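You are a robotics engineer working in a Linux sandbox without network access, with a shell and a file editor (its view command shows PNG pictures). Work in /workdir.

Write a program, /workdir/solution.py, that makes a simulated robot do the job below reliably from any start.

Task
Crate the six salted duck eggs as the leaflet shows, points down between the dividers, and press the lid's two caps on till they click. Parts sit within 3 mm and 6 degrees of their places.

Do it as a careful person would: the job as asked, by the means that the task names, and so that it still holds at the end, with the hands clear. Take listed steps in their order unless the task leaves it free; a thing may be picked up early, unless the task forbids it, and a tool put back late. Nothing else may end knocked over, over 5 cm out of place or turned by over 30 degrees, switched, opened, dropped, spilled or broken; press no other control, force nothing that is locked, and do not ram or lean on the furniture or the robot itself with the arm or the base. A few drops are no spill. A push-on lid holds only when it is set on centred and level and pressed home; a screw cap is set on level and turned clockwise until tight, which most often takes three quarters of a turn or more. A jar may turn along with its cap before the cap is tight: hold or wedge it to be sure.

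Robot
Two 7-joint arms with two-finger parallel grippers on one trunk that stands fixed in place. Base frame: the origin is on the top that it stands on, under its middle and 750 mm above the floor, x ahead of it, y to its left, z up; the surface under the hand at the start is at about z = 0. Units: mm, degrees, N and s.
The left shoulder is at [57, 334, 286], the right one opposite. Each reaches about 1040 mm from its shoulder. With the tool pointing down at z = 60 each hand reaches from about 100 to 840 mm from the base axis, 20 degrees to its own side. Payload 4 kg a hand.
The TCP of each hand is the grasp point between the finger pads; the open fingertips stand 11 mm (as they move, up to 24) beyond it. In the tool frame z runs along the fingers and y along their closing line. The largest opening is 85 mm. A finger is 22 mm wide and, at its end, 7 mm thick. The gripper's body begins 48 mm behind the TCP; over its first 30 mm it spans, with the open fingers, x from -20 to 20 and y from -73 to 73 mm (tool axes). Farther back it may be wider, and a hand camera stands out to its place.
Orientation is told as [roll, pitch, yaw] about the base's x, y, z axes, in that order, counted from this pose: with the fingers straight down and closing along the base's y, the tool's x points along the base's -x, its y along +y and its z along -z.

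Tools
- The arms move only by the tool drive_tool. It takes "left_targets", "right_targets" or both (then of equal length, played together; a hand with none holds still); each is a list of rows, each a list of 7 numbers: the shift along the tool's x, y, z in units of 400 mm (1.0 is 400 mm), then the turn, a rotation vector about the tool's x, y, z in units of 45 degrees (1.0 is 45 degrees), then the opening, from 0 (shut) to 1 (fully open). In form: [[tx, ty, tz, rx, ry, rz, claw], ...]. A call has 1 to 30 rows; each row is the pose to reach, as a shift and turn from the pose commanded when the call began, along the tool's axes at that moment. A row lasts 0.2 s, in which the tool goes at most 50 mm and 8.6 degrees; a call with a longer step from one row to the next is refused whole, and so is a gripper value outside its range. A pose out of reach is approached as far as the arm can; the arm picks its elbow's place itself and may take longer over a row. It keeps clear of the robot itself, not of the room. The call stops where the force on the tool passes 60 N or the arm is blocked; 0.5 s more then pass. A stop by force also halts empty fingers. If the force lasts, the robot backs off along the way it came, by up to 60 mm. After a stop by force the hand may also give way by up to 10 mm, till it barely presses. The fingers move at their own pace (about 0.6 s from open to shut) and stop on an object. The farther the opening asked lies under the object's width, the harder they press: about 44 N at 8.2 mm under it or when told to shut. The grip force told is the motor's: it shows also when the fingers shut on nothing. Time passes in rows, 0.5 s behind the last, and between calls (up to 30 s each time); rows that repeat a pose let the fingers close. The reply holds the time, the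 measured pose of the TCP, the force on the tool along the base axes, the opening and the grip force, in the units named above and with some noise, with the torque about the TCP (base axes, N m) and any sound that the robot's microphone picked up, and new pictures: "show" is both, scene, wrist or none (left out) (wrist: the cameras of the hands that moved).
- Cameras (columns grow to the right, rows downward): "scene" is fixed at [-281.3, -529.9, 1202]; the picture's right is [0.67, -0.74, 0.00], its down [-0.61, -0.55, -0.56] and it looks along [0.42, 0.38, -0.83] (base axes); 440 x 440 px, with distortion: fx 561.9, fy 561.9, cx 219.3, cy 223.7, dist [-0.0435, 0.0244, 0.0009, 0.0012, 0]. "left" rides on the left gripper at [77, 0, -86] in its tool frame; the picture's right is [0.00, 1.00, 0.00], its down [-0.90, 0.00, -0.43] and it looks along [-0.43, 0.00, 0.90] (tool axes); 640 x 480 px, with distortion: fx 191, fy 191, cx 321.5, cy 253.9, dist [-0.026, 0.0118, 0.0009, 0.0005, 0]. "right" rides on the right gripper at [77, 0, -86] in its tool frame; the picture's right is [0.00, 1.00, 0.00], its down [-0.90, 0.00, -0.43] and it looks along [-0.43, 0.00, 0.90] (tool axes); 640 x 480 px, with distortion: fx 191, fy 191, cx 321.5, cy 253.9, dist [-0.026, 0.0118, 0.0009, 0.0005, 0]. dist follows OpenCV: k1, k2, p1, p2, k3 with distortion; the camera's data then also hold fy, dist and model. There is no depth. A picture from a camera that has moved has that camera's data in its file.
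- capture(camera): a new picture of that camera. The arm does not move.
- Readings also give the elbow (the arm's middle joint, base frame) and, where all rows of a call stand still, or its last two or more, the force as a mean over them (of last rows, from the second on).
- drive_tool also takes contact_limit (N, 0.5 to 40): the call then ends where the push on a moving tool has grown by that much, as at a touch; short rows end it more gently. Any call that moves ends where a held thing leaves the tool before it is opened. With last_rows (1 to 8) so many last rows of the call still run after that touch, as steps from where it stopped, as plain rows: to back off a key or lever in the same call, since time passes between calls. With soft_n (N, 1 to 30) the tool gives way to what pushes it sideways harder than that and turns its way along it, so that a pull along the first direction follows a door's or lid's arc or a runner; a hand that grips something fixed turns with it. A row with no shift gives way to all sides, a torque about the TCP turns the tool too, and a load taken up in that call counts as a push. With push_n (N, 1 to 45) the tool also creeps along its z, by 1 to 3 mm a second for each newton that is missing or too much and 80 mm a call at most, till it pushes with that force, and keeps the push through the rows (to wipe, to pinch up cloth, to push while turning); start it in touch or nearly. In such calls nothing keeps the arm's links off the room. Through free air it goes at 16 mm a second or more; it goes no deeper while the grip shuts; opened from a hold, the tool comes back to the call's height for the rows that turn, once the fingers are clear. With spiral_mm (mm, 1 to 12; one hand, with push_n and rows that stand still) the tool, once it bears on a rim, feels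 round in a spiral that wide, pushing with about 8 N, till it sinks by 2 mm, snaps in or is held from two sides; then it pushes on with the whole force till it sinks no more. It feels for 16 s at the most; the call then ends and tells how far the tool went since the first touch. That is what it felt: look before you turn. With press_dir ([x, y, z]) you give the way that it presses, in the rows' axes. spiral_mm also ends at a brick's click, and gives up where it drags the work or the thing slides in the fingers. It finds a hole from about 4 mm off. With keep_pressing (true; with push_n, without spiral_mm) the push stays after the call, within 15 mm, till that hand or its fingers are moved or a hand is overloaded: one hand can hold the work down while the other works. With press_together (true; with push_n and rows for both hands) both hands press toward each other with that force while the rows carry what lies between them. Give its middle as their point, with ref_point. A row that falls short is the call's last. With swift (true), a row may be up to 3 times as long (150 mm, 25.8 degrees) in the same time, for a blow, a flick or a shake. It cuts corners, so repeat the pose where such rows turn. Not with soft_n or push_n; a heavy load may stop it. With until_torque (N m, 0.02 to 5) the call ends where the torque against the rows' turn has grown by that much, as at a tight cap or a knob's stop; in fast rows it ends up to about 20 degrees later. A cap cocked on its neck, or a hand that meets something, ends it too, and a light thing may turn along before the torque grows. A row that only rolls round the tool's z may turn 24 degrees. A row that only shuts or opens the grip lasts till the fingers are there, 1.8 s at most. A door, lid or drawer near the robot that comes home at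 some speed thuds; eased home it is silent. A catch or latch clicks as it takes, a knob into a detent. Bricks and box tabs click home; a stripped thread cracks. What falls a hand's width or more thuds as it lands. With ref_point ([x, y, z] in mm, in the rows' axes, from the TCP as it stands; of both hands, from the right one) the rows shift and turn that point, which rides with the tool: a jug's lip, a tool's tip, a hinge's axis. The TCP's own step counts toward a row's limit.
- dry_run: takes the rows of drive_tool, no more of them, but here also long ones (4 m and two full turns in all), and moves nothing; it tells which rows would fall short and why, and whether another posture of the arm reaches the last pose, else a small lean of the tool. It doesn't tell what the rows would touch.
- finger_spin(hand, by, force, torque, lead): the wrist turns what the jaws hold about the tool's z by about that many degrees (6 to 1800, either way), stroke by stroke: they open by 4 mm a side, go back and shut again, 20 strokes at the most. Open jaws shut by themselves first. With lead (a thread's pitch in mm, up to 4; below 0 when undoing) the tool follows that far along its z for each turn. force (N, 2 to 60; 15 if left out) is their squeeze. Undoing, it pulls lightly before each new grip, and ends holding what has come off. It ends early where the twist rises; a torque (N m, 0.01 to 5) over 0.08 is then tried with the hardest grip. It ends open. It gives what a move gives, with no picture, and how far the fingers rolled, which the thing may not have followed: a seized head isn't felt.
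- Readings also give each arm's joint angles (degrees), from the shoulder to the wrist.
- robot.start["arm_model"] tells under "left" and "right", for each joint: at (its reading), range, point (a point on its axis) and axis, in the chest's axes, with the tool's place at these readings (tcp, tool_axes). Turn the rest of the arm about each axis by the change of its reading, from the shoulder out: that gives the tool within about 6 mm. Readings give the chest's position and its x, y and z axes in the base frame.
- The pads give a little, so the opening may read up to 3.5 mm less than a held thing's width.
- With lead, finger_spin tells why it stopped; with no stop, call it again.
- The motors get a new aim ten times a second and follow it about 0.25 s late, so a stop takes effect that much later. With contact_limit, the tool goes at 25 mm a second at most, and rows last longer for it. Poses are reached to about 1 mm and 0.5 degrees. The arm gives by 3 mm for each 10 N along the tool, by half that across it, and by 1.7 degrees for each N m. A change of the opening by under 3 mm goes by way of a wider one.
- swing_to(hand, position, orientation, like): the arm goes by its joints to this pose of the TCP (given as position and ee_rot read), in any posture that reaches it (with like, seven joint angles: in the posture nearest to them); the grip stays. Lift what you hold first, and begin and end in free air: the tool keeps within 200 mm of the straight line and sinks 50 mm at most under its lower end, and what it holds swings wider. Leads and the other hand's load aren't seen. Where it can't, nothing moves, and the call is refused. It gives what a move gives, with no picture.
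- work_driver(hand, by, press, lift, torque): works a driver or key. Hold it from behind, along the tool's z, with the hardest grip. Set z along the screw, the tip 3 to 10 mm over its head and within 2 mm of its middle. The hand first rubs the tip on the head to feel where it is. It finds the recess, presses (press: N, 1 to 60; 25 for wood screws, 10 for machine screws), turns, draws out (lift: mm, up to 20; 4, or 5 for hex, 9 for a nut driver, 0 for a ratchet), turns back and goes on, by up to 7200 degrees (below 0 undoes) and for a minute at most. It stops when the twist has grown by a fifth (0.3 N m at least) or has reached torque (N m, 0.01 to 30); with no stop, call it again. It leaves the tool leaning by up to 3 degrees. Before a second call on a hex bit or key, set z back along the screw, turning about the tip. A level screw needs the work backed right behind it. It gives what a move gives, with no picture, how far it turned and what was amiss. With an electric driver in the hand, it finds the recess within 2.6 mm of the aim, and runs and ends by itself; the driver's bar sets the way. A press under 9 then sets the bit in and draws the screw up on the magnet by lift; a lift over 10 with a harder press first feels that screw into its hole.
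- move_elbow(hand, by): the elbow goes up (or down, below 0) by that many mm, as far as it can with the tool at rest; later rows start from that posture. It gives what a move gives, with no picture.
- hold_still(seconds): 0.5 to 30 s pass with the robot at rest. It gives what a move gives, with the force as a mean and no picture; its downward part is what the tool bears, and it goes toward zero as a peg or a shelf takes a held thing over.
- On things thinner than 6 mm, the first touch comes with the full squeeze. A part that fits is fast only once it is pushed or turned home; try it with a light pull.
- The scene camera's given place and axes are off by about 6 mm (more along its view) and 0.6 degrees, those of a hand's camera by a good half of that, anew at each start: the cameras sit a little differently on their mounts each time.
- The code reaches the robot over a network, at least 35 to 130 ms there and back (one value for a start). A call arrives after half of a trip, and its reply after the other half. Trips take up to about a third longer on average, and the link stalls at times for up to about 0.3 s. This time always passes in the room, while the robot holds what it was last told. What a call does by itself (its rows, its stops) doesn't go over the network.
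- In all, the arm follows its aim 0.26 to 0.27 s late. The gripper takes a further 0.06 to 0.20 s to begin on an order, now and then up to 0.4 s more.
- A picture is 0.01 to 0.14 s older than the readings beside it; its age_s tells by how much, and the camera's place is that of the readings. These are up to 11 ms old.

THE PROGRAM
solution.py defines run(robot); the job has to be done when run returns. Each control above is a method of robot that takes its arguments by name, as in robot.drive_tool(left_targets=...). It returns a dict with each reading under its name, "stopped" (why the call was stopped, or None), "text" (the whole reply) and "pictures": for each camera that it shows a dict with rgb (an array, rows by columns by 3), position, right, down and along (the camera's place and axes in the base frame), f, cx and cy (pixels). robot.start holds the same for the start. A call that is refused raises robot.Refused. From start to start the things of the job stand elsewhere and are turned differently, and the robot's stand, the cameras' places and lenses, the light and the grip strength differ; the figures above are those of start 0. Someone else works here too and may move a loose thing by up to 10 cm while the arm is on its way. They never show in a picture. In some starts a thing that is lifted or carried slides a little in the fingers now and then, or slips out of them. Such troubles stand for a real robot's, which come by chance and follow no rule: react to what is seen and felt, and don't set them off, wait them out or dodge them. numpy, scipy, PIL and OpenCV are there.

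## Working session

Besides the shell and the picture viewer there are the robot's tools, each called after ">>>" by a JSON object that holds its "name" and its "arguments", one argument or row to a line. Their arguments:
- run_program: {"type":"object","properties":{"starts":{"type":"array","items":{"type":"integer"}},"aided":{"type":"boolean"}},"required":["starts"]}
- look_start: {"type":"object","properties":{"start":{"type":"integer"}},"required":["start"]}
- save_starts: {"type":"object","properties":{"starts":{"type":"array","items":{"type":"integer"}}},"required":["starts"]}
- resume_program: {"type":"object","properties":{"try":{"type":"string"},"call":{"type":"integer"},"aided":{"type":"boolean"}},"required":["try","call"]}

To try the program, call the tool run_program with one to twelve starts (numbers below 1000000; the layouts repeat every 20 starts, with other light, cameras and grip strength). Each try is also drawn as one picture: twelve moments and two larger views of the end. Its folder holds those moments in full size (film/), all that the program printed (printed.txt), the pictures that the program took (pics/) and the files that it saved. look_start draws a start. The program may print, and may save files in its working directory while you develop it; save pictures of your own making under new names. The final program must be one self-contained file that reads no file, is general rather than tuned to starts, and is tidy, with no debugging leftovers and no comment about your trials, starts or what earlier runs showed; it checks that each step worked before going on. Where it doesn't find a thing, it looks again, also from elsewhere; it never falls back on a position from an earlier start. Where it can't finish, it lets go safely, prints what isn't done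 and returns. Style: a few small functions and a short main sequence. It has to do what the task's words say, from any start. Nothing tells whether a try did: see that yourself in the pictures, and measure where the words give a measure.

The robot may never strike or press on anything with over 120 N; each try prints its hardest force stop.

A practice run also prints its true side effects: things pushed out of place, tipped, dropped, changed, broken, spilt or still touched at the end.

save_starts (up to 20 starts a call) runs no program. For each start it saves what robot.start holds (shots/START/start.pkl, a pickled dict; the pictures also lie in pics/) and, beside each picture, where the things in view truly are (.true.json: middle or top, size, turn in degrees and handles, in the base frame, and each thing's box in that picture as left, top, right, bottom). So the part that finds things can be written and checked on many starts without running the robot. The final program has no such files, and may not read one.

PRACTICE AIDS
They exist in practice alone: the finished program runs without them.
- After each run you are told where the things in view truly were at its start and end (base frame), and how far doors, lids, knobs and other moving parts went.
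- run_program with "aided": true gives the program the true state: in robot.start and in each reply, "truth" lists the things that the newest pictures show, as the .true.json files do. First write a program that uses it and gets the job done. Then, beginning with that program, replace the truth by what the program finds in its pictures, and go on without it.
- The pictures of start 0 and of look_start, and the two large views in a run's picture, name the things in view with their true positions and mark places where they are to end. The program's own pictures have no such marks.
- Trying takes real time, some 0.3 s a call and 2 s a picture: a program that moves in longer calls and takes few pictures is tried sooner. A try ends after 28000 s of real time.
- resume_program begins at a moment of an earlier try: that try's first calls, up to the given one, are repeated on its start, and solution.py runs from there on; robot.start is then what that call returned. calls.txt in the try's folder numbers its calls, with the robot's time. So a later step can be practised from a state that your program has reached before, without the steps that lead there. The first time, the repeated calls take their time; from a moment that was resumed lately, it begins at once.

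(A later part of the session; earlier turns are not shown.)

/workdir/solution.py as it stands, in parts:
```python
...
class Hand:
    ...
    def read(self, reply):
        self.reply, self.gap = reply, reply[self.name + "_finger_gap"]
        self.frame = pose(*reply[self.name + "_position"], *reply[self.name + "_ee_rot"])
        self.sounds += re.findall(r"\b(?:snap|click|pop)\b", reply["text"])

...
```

View /tmp/pv.png

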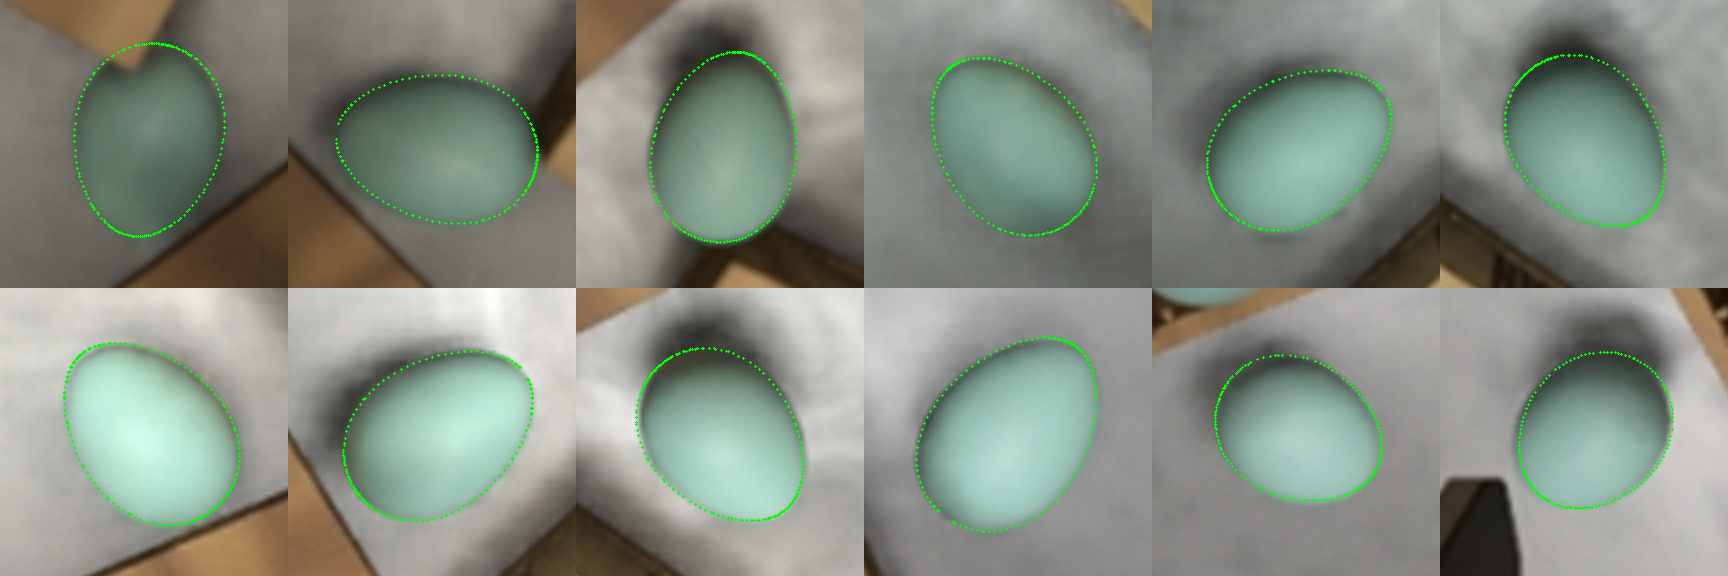

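```bash
cd /workdir && cat src/*.py > solution.py && wc -l solution.py && python -c "import ast;ast.parse(open('solution.py').read())" && cat solution.py | sed -n 1,520p
```

```text
1019 solution.py
"""Crate six salted duck eggs: long divider, short dividers, eggs, lid, caps.

Every part is located by fitting its edges to the hand cameras' pictures. One hand
works while the other watches from the side. Poses are 4 x 4 matrices; mm, degrees, N.
"""
import itertools
import re
from contextlib import suppress
from dataclasses import dataclass, replace

import cv2
import numpy as np
from scipy import fft, ndimage
from scipy.spatial import ConvexHull
from scipy.spatial.transform import Rotation

inv, norm = np.linalg.inv, np.linalg.norm
BOTH = (-1, 1)


class Trouble(Exception):
    """A step did not work."""


def cheapest(options):
    """Of tuples that begin with their cost, the one that costs least."""
    return min(options, key=lambda option: option[0])


# ---------------------------------------------------------------- poses

def pose(x=0.0, y=0.0, z=0.0, roll=0.0, pitch=0.0, yaw=0.0):
    frame = np.eye(4)
    frame[:3, :3] = Rotation.from_euler("xyz", [roll, pitch, yaw], degrees=True).as_matrix()
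    frame[:3, 3] = x, y, z
    return frame


def numbers(frame):
    """x, y, z, roll, pitch and yaw of a pose."""
    return np.r_[frame[:3, 3], Rotation.from_matrix(frame[:3, :3]).as_euler("xyz", degrees=True)]


def carry(frame, points):
    return np.asarray(points) @ frame[:3, :3].T + frame[:3, 3]


def raised(frame, by):
    return pose(z=by) @ frame


def heading(vector):
    return np.degrees(np.arctan2(vector[1], vector[0]))


def wrap(angle):
    return (angle + 180) % 360 - 180


def unit(vectors):
    return vectors / (norm(vectors, axis=-1, keepdims=True) + 1e-12)


def angle_between(a, b):
    return np.degrees(np.arccos(np.clip(a @ b, -1, 1)))


def tilt(frame):
    return angle_between(frame[:3, 2], (0, 0, 1))


def distance(a, b):
    return norm(a[:3, 3] - b[:3, 3])


# ---------------------------------------------------------------- the parts' shapes

def line(a, b, step=4):
    """Rows of point and direction along a straight edge."""
    a, b = np.array(a, float), np.array(b, float)
    count = max(1, round(norm(b - a) / step))
    return np.array([np.r_[a + (b - a) * (k + 0.5) / count, unit(b - a)] for k in range(count)])


def polygon(corners):
    return np.vstack([line(a, b) for a, b in zip(corners, np.roll(corners, 1, axis=0))])


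def rectangle(x0, x1, y0, y1, z):
    return polygon([(x0, y0, z), (x1, y0, z), (x1, y1, z), (x0, y1, z)])


def circle(x, y, z, radius, count=24):
    a = np.linspace(0, 2 * np.pi, count, endpoint=False)
    return np.c_[x + radius * np.cos(a), y + radius * np.sin(a), z + 0 * a, -np.sin(a), np.cos(a), 0 * a]


def lathe(x, y, heights, radii):
    """Rows of point and outward normal on a body of revolution."""
    out = circle(0, 0, 0, 1, 72)[:, :3]
    return np.vstack([np.c_[(x, y, z) + r * out, unit(dz * out - (0, 0, dr))] for z, r, dz, dr
                      in zip(heights, radii, np.gradient(heights), np.gradient(radii))])


def box(x0, x1, y0, y1, z0, z1):
    return np.array(list(itertools.product((x0, x1), (y0, y1), (z0, z1))), float)


def drum(x, y, z0, z1, radius):
    return np.vstack([circle(x, y, z, radius, 12)[:, :3] for z in (z0, z1)])


class Shape:
    """Convex solids that hide what is behind them, sharp edges, and a smooth skin."""

    def __init__(self, solids, edges=(), skin=()):
        self.pieces, self.corners = (solids, edges, skin), np.vstack(solids)
        self.solids = [np.unique(ConvexHull(s).equations.round(4), axis=0) for s in solids]
        self.edges = np.vstack([np.zeros((0, 6)), *edges])
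        self.skin = np.vstack([np.zeros((0, 6)), *skin])

    def topped(self, other, height):
        """This shape with another one on it, at that height."""
        return Shape(*([*own, *(rows + height * np.eye(rows.shape[1])[2] for rows in added)]
                       for own, added in zip(self.pieces, other.pieces)))

    def outline(self, eye):
        """The edges and the skin's silhouette as seen from eye."""
        sight = unit(self.skin[:, :3] - eye)
        rim = abs((sight * self.skin[:, 3:]).sum(1)) < 0.045
        return np.vstack([self.edges, np.c_[self.skin[rim, :3], np.cross(sight[rim], self.skin[rim, 3:])]])

    def hides(self, eye, points):
        hidden = np.zeros(len(points), bool)
        for planes in self.solids:
            rate = (points - eye) @ planes[:, :3].T + 1e-9
            meet = -(planes[:, :3] @ eye + planes[:, 3] + 0.3) / rate
            hidden |= np.where(rate < 0, meet, 0).max(1) < np.where(rate > 0, meet, 1).min(1)
        return hidden


POST_X, POST_TOP, RIM, SLOT_X, DIVIDER_TOP = 98, 101, 41, 29, 49
CRATE_ROOM = [(0, (118, 73, 86)), (0, (50, 17, 113)), (POST_X, (20, 20, 110))]  # box, handle, posts: x, half sizes
CELLS = [(x, y) for x in (-58, 0, 58) for y in (-29.5, 29.5)]


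def crate_shape():
    solids = [box(86 * s, 110 * s, -65, 65, 0, 40.6) for s in BOTH]
    solids += [box(-110, 110, 57 * s, 65 * s, 0, 40.6) for s in BOTH]
    solids += [drum(POST_X * s, 0, RIM, POST_TOP, 5) for s in BOTH]
    edges = [rectangle(-109.8, 109.8, -64.8, 64.8, 40.6), rectangle(-86.2, 86.2, -57.2, 57.2, 40.6)]
    edges += [circle(x, y, 25.1, 21.5) for x, y in CELLS]
    return Shape(solids, edges, [lathe(POST_X * s, 0, np.arange(46, 97, 4.0), np.full(13, 5.0)) for s in BOTH])


def lid_shape():
    solids, edges = [box(-40, 40, -7, 7, 45, 70), box(-87, 87, -8, 8, 40, 45)], []
    batten = (87.2, 0), (108.6, 0), (108.6, 39.7), (87.2, 39.7)
    for s in BOTH:
        solids += [box(-108.6, 108.6, 18.2 * s, 43.7 * s, 40, 45), drum(POST_X * s, 0, 0, 46, 12),
                   box(87.2 * s, 108.6 * s, -64.7, 64.7, -3, 39.7)]
        edges += [rectangle(-108.6, 108.6, 18.2 * s, 43.7 * s, 45), line((-86, 7.9 * s, 45), (86, 7.9 * s, 45)),
                  circle(POST_X * s, 0, 46.2, 12), circle(POST_X * s, 0, 46.2, 5.5)]
        for t in BOTH:
            edges.append(polygon([(x * s, 64.7 * t, z) for x, z in batten]))
            edges += [line((x * s, 45 * t, 39.7), (x * s, 64.7 * t, 39.7)) for x in (87.2, 108.6)]
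            edges += [line((x * s, 12 * t, 0), (x * s, 64.7 * t, 0)) for x in (87.2, 108.6)]
    return Shape(solids, edges)


def divider_shape(half, notches, side):
    """A plate about its middle, notched half way from above (side 1) or from below (-1)."""
    notch = [(-4.6, 18.7), (-2.7, 16.7), (-2.7, -1), (2.7, -1), (2.7, 16.7), (4.6, 18.7)]
    profile = [(half, 18.7), (half, -18.7), (-half, -18.7), (-half, 18.7)]
    profile += [(n + x, z) for n in notches for x, z in notch]
    edges = [polygon([(x, 1.8 * s, z * side) for x, z in profile]) for s in BOTH]
    edges += [line((x, -1, z * side), (x, 1, z * side), 0.5) for x, z in profile if abs(z) > 18]
    stops = [-half] + [n + 2.7 * s for n in notches for s in BOTH] + [half]
    teeth = [box(a, b, -1.9, 1.9, -16.7, 16.7) for a, b in zip(stops[::2], stops[1::2])]
    return Shape([box(-half, half, -1.9, 1.9, -18.7 * side, -side)] + teeth, edges)


def egg_shape():
    """An egg about its middle, point down."""
    t = -np.cos(np.linspace(0, np.pi, 49))
    skin = lathe(0, 0, 31 * t, 22.35 * np.sqrt(1 - t * t) * (1 + 0.14 * t))
    return Shape([skin.reshape(49, 72, 6)[::6, ::6, :3].reshape(-1, 3)], skin=[skin[144:-144]])


def cap_shape():
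    """A cap about its middle, without its shallow dome."""
    edges = [circle(0, 0, z, radius, 48) for z, radius in ((8, 11.4), (-10, 11.4), (-10, 5.3))]
    return Shape([drum(0, 0, -10, 8, 11.4)], edges, [lathe(0, 0, np.arange(-9, 8, 2.0), np.full(9, 11.4))])


def cap_silhouette():
    """A cap with its dome and no inner edges, which are too faint when it lies on its side."""
    a = np.radians(np.arange(0, 90, 5))
    heights = np.r_[-9.5 - 0.5 * np.sin(a[::-1]), -8:7, 7.5 + 2.5 * np.sin(a)]
    radii = np.r_[10.9 + 0.5 * np.cos(a[::-1]), np.full(15, 11.4), 11.4 * np.sqrt(np.cos(a))]
    return Shape([drum(0, 0, -10, 8, 11.4)], skin=[lathe(0, 0, heights, radii)])


def fingertip(gap):
    """How far the fingertips stand beyond the TCP."""
    return np.interp(gap, [0, 23, 45, 60, 85], [24, 24, 21.7, 18.6, 11])


def gripper_shape(gap):
    half, tip = gap / 2, fingertip(gap)
    solids = [box(-18, 18, -22, 22, 49, 80), box(-33, 33, -38, 38, 76, 320)]
    for s in BOTH:
        solids.append(box(-12.5, 12.5, (half - 0.5) * s, (half + 10) * s, -tip - 1.5, 40 - tip))
        solids.append(np.vstack([box(-9, 9, (half + 6) * s, (half + 15) * s, 14 - tip, 30 - tip),
                                 box(-20, 20, (half - 0.5) * s, (half + 32) * s, 40 - tip, 60 - tip),
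                                 box(-20, 20, 6 * s, 50 * s, 72, 90)]))
    return Shape(solids)


# ---------------------------------------------------------------- seeing

CELL = 2.5
TABLE = np.mgrid[60:620:CELL, -600:600:CELL].transpose(1, 2, 0)


class View:
    """A picture, its camera's pose, and the (shape, pose) pairs of the hands that block it."""

    def __init__(self, picture, mount, hands):
        self.picture, self.hands = picture, hands
        self.camera = pose(*picture["position"])
        axes = np.transpose([picture[key] for key in ("right", "down", "along")])
        self.camera[:3, :3] = Rotation.from_matrix(axes).as_matrix()
        self.camera = self.camera @ mount
        self.rgb = cv2.GaussianBlur(np.float32(picture["rgb"]), (0, 0), 0.8)
        self.saturate(2)

    def saturate(self, gain):
        """Prepare the image in which edges are sought, with its colours that many times stronger."""
        grey = self.rgb.mean(2, keepdims=True)
        self.vivid = (grey + gain * (self.rgb - grey)) * (120 / max(20, np.percentile(grey, 75)))

    def project(self, points):
        """Pixels of base-frame points; what is behind the camera lands outside the picture."""
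        local = carry(inv(self.camera), points)
        x, y = (np.clip(local[..., k] / np.maximum(local[..., 2], 1e-3), -3, 3) for k in (0, 1))
        lens, r = self.picture, x * x + y * y
        k1, k2, p1, p2, k3 = lens.get("dist", np.zeros(5))
        gain = 1 + r * (k1 + r * (k2 + r * k3))
        x, y = x * gain + 2 * p1 * x * y + p2 * (r + 2 * x * x), y * gain + p1 * (r + 2 * y * y) + 2 * p2 * x * y
        return np.stack([lens["f"] * x + lens["cx"], lens.get("fy", lens["f"]) * y + lens["cy"]], -1)

    def shows(self, points, blockers=()):
        pixels = self.project(points)
        seen = ((pixels > 4) & (pixels < np.array(self.rgb.shape[1::-1]) - 5)).all(1)
        for shape, frame in [*self.hands, *blockers]:
            back = inv(frame)
            seen[seen] = ~shape.hides(carry(back, self.camera[:3, 3]), carry(back, points[seen]))
        return seen

    def plan(self, image, height):
        """The image laid flat on the level plane at that height, and where it is valid."""
        points = np.dstack([TABLE, np.full(TABLE.shape[:2], height)])
        seen = self.shows(points[::4, ::4].reshape(-1, 3)).reshape(points[::4, ::4, 0].shape)
        return sample(image, self.project(points)), np.kron(ndimage.binary_erosion(seen), np.ones((4, 4)))

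    def edge_peaks(self, pixels, normals, offsets):
        """Strength, 0 to 1, of the edges that cross each normal at each offset."""
        tangents = normals[:, None, ::-1] * (1, -1)
        spots = pixels[:, None] + normals[:, None] * offsets[:, None]

        def slope(step, side):
            return norm(sum(sample(self.vivid, spots + k * side + step) - sample(self.vivid, spots + k * side - step)
                            for k in (-1, 0, 1)), axis=2) / 3

        across, along = slope(0.75 * normals[:, None], tangents), slope(0.75 * tangents, normals[:, None])
        strength = np.maximum(across - 1.5 * along, 0) ** 2
        peak = across >= ndimage.maximum_filter1d(across, 7, axis=1, mode="constant", cval=np.inf)
        return peak * strength / (strength + 36)


def sample(image, pixels):
    return cv2.remap(image, np.float32(pixels), None, cv2.INTER_CUBIC, borderMode=cv2.BORDER_REPLICATE)


def edge_evidence(view, shape, frame, pivot, blockers, offsets):
    """For each visible outline point: the edges near it, and how far it moves across itself
    for a step of the thing about pivot (six columns) and of the camera (six more)."""
    outline = shape.outline(carry(inv(frame), view.camera[:3, 3]))
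    outline = outline[view.shows(carry(frame, outline[:, :3]), [(shape, frame), *blockers])]
    if len(outline) == 0:
        return np.zeros((0, len(offsets))), np.zeros((0, 12))
    points = carry(frame, outline[:, :3])
    pixels = view.project(points)
    normals = unit(view.project(carry(frame, outline[:, :3] + 0.1 * outline[:, 3:])) - pixels)[:, ::-1] * (1, -1)
    steps = [about @ pose(*step) @ inv(about) for about, size in ((pivot, 0.01), (view.camera, -0.01))
             for step in np.eye(6) * size]
    rates = [((view.project(carry(step, points)) - pixels) * normals).sum(1) * 100 for step in steps]
    return view.edge_peaks(pixels, normals, offsets), np.transpose(rates)


def best_step(peaks, rates, offsets, spread, moved):
    """The step that lays the outline on the most edges: random trials, then least squares."""
    trials = np.random.default_rng(0).normal(size=(1500, 12)) * spread * np.linspace(0, 1.2, 1500)[:, None]
    blurred = ndimage.gaussian_filter1d(ndimage.maximum_filter1d(peaks, 5, axis=1), 3, axis=1, mode="constant")
    bins = np.clip(np.rint((trials @ rates.T - offsets[0]) * 4), 0, len(offsets) - 1).astype(int)
    step = trials[blurred[np.arange(len(peaks)), bins].sum(1).argmax()]
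    for width in (2, 1.5, 1, 1, 0.7, 0.7, 0.7):
        nearness = peaks * np.exp(-0.5 * ((offsets - (rates @ step)[:, None]) / width) ** 2)
        weight, scaled = nearness.max(1), rates * spread
        pull = scaled.T @ (weight * offsets[nearness.argmax(1)]) - moved / np.maximum(spread, 1e-9)
        step = spread * np.linalg.solve(scaled.T * weight @ scaled + np.eye(12), pull)
    return step, weight.sum() / max(len(weight), 25)


def fit(views, shape, frame, spread, blockers=(), pivot=None, camera_spread=(0,) * 6):
    """Refine a pose that is unsure by spread (about pivot). Returns the pose, the share of the
    outline that lies on edges, and the correction that was made to the views' cameras."""
    spread, moved, mount = np.r_[spread, camera_spread], np.zeros(12), np.eye(4)
    pivot = frame if pivot is None else pivot
    for reach in (14, 5, 3):
        offsets = np.arange(-reach, reach + 0.1, 0.25)
        evidence = [edge_evidence(view, shape, frame, pivot, blockers, offsets) for view in views]
        step, score = best_step(*map(np.vstack, zip(*evidence)), offsets, spread, moved)
        moved += step
        frame, pivot = pivot @ pose(*step[:6]) @ inv(pivot) @ frame, pivot @ pose(*step[:6])
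        mount = mount @ pose(*step[6:])
        for view in views:
            view.camera = view.camera @ pose(*step[6:])
    return frame, score, mount


def summits(scores, count):
    """Indices of the highest local maxima of a map of the table."""
    cells = np.argwhere((scores == ndimage.maximum_filter(scores, 7)) & (scores > 0))
    return sorted(map(tuple, cells), key=lambda cell: -scores[cell])[:count]


def search_edges(view, shape, rest, top):
    """Likely poses of a thing that rests at that height, from the level edges of its top."""
    plan, valid = view.plan(view.vivid, rest + top)
    dx, dy = np.gradient(cv2.GaussianBlur(plan, (0, 0), 0.8), axis=(0, 1))
    field = ((dx + 1j * dy) ** 2).sum(2)
    spectrum = fft.fft2(np.complex64(field * valid / (abs(field) + 60)))
    edges = shape.edges[(abs(shape.edges[:, 2] - top) < 2) & (abs(shape.edges[:, 5]) < 0.1)]
    places, ways = edges[:, :2] @ (1, 1j) / CELL, edges[:, 3:5] @ (1, 1j)
    yaws, scores = np.arange(-180, 0, 2.5), []
    for turn in np.exp(1j * np.radians(yaws)):
        stencil, cells = np.zeros_like(spectrum), np.round(places * turn)
        stencil[cells.real.astype(int), cells.imag.astype(int)] = -(ways * turn) ** 2
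        scores.append(fft.ifft2(spectrum * fft.fft2(stencil).conj()).real)
    best = np.argmax(scores, 0)
    return [pose(*TABLE[cell], rest, yaw=yaws[best[cell]]) for cell in summits(np.max(scores, 0), 4)]


def search_colour(view, shape, rest, tint):
    """Likely poses of a thing that rests at that height: patches that stand out in that
    mix of red, green and blue, and keep its size over several thresholds."""
    length, width, tall = np.ptp(shape.corners, axis=0)
    paring = 0.35 * (width - 3)  # this parts round things that touch
    image = np.float32(np.log(view.rgb + 4) @ tint)
    plans, valid = np.stack([view.plan(image, rest + min(0.36 * tall, 15) * s) for s in (-1, 0, 1)], 1)
    plan = ndimage.grey_closing(np.where(valid, plans, image.max()).min(0), 4)
    votes, yaws = np.zeros((2, *plan.shape))
    for level in np.arange(np.percentile(plans[valid > 0], 70) + 0.15, image.max(), 0.06):
        cores = ndimage.distance_transform_edt(plan > level) * CELL > paring
        for contour in cv2.findContours(np.uint8(cores).T.copy(), cv2.RETR_LIST, cv2.CHAIN_APPROX_NONE)[0]:
            (x, y), (a, b), yaw = cv2.minAreaRect(contour)
            fits = np.allclose(np.sort((a, b)) * CELL + 2 * paring, (width, length), atol=13)
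            if fits and cv2.contourArea(contour, oriented=True) <= 0:
                votes[round(x), round(y)] += 1
                yaws[round(x), round(y)] = yaw + 90 * (a < b)
    support = ndimage.gaussian_filter(votes, 2) * (votes > 0) - 0.1
    return [pose(*TABLE[cell], rest, yaw=yaws[cell]) for cell in summits(support, 12)]

# ---------------------------------------------------------------- moving

TOOL = np.diag([-1.0, 1, -1, 1])
CAMERA, WRIST = (-77, 0, 86), (0, 0, 309)
NEAR_X, FAR_X = 170, 500  # clear of the trunk and of the leaflet
BODY = [(0, 0, -20), (0, 0, 50), CAMERA, (0, 0, 120), (0, 0, 210), WRIST]


def between(a, b, share, turn_share=None):
    """The pose that lies that share of the way from a to b."""
    turn = Rotation.from_matrix(b[:3, :3] @ a[:3, :3].T).as_rotvec()
    frame = a + share * (b - a)
    frame[:3, :3] = Rotation.from_rotvec(turn * (turn_share or share)).as_matrix() @ a[:3, :3]
    return frame


def turn_between(a, b):
    return np.degrees(Rotation.from_matrix(b[:3, :3] @ a[:3, :3].T).magnitude())


class Hand:
    """One arm. Its frame lies at the TCP: z up the wrist, y along the closing line, the camera at -x."""

    def __init__(self, robot, name, side):
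        self.robot, self.name, self.side, self.other = robot, name, side, None
        self.shoulder, self.mount = np.array([60, 330 * side, 286]), np.eye(4)
        self.load, self.source, self.sounds = np.eye(4), np.eye(4), []
        self.read(robot.start)
        self.aim, self.opening = self.frame, 85

    def read(self, reply):
        self.reply, self.gap = reply, reply[self.name + "_finger_gap"]
        self.frame = pose(*reply[self.name + "_position"], *reply[self.name + "_ee_rot"])
        self.sounds += re.findall(r"\b(?:snap|click|pop)\b", reply["text"])

    def drive(self, path, options):
        rows = [np.r_[s[:3, 3] / 400, Rotation.from_matrix(s[:3, :3]).as_rotvec(degrees=True) / 45,
                      self.opening / 85].tolist() for s in TOOL @ inv(self.aim) @ path @ TOOL]
        self.read(self.robot.drive_tool(**{self.name + "_targets": rows}, **options))
        short, askew = distance(path[-1], self.frame), turn_between(path[-1], self.frame)
        there = not self.reply["stopped"] and short < 12 and askew < 4
        self.aim = between(path[-1], self.frame, 0.5 if there and short < 5 else 1, 0.2 if askew < 1.5 else 1)
        return there

    def move(self, *stops, step=40, **options):
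        """Go through these poses in straight lines; tells whether the last one was reached."""
        path = []
        for a, b in zip((self.aim, *stops), stops):
            count = 1 + int(max(distance(a, b) / step, turn_between(a, b) / 8))
            path += [between(a, b, (k + 1) / count) for k in range(count)]
        return all(self.drive(path[k:k + 30], options) for k in range(0, len(path), 30))

    def grip(self, opening):
        self.opening = np.clip(opening, 0, 85)
        self.move(self.aim, self.aim)

    def rise(self, by, **options):
        return self.move(raised(self.aim, by), **options)

    def holds(self):
        return self.gap > 1.5 and self.reply[self.name + "_finger_force"] > 2

    def clicked(self):
        return self.sounds[-1:] in (["snap"], ["click"])

    def reach(self, frame):
        return norm(carry(frame, WRIST) - self.shoulder)

    def easy_yaw(self, frame):
        """The yaw that leaves the last joint in the middle of its range."""
        return heading(carry(frame, WRIST) - self.shoulder) + 180

    def twist(self, frame):
        return wrap(numbers(frame)[5] - self.easy_yaw(frame))

    def strain(self, frame):
        """Near 0 for an easy pose; it grows toward the arm's limits, the other arm's shoulder and the trunk."""
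        reach, twist = self.reach(frame), abs(self.twist(frame))
        limits = (300 - reach) / 35, (272 - reach) / 8, (reach - 670) / 16, (twist - 110) / 50
        to_other, to_trunk = norm(frame[:2, 3] - self.other.shoulder[:2]), norm(carry(frame, WRIST)[:2])
        return max(0, *limits, (185 - to_other) / 13, (90 - to_trunk) / 40) ** 2 + twist / 1000

    def eased(self, frame, least=295):
        """The pose, shifted outward if the wrist would be too near the shoulder."""
        while self.reach(frame) < least:
            frame = pose(*3 * unit(frame[:2, 3] - self.shoulder[:2])) @ frame
        return frame

    def travel(self, target, height=160):
        """Up, across at that height or more (upright in the middle of a wide turn), and warily down to target."""
        start, end = (np.r_[numbers(f)[:5], self.easy_yaw(f) + self.twist(f)] for f in (self.aim, target))
        start[2], end[2] = max(start[2], height), max(end[2], height)
        stops = np.linspace(start, end, 2 + int(max(abs(end - start) / (80, 80, 80, 15, 15, 15))))
        for stop in stops:
            roll, pitch = stop[3:5] * min(80, abs(stop[5] - start[5]), abs(stop[5] - end[5])) / 80
            stop[2:5] += np.hypot(roll, pitch), -roll, -pitch
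        least = min(295, self.reach(pose(*start)), self.reach(pose(*end)))
        across = self.move(*(self.eased(pose(*stop), least) for stop in stops))
        if not across or (target[2, 3] < height and not self.move(target, step=5, contact_limit=6)):
            if "would meet" in self.reply["text"]:
                self.move(pose(40, 30 * self.side) @ self.aim, step=5, contact_limit=6)
            raise Trouble(f"the {self.name} hand was stopped on its way")

    def swing(self, frame, last_joint=0):
        """Go there in the elbow-up posture, from which the whole table is within the joints' ranges."""
        place = numbers(frame).tolist()
        self.read(self.robot.swing_to(hand=self.name, position=place[:3], orientation=place[3:],
                                      like=[0, 10, 0, 120, 0, 55, last_joint]))
        self.aim = self.frame
        if distance(frame, self.frame) > 5 or turn_between(frame, self.frame) > 2:
            raise Trouble(f"the {self.name} arm did not reach its working posture")

    def get_ready(self):
        self.move(pose(360, 330 * self.side, 200))
        self.robot.move_elbow(hand=self.name, by=200)
        self.swing(pose(360, 330 * self.side, 200, yaw=90 * self.side), 90)

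    def station(self, frame):
        """Go to a place in free air, and unwind the arm there if it has wound up."""
        self.travel(frame, frame[2, 3])
        if abs(self.reply[self.name + "_joint angles"][2]) > 25:
            self.swing(frame)

    def make_way(self, *places):
        """Wait on this hand's own side, clear of the other hand and of these places."""
        out = max(30, *(self.side * place[1, 3] for place in (self.other.frame, *places)))
        spot = pose(400 - 0.65 * out, self.side * (300 + out), 200, yaw=180)
        if distance(spot, self.frame) > 20:
            self.station(spot)

    def watch(self, work, slant):
        """Come as close as will do to the other hand's pose, to see it at that angle to its closing line."""
        def option(bearing, turn, lean, away):
            near = pose(*work[:2, 3], min(work[2, 3] + 35 + away, 215), yaw=bearing * self.side)
            near = near @ pose(150 + away, pitch=lean) @ pose(yaw=turn)
            aside, body = pose(0, 60 * self.side, 40) @ near, carry(near, BODY)
            room = min(norm(body[:, None] - carry(work, BODY), axis=2).min() - 160, FAR_X - body[:3, 0].max(), 0)
            sight = 90 - abs(angle_between(unit(carry(near, CAMERA)[:2] - work[:2, 3]), work[:2, 1]) - 90)
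            flaws = room / 30, (sight - slant) / 50, (abs(turn) - 70) / 40, away / 80
            return 3 * max(self.strain(near), self.strain(aside)) + norm(flaws) ** 2, near, aside

        choices = itertools.product(range(0, 120, 15), (-70, -45, 45, 70, 95), (0, 18), (0, 40))
        _, near, aside = cheapest(itertools.starmap(option, choices))
        self.opening = 10
        with suppress(Trouble):
```

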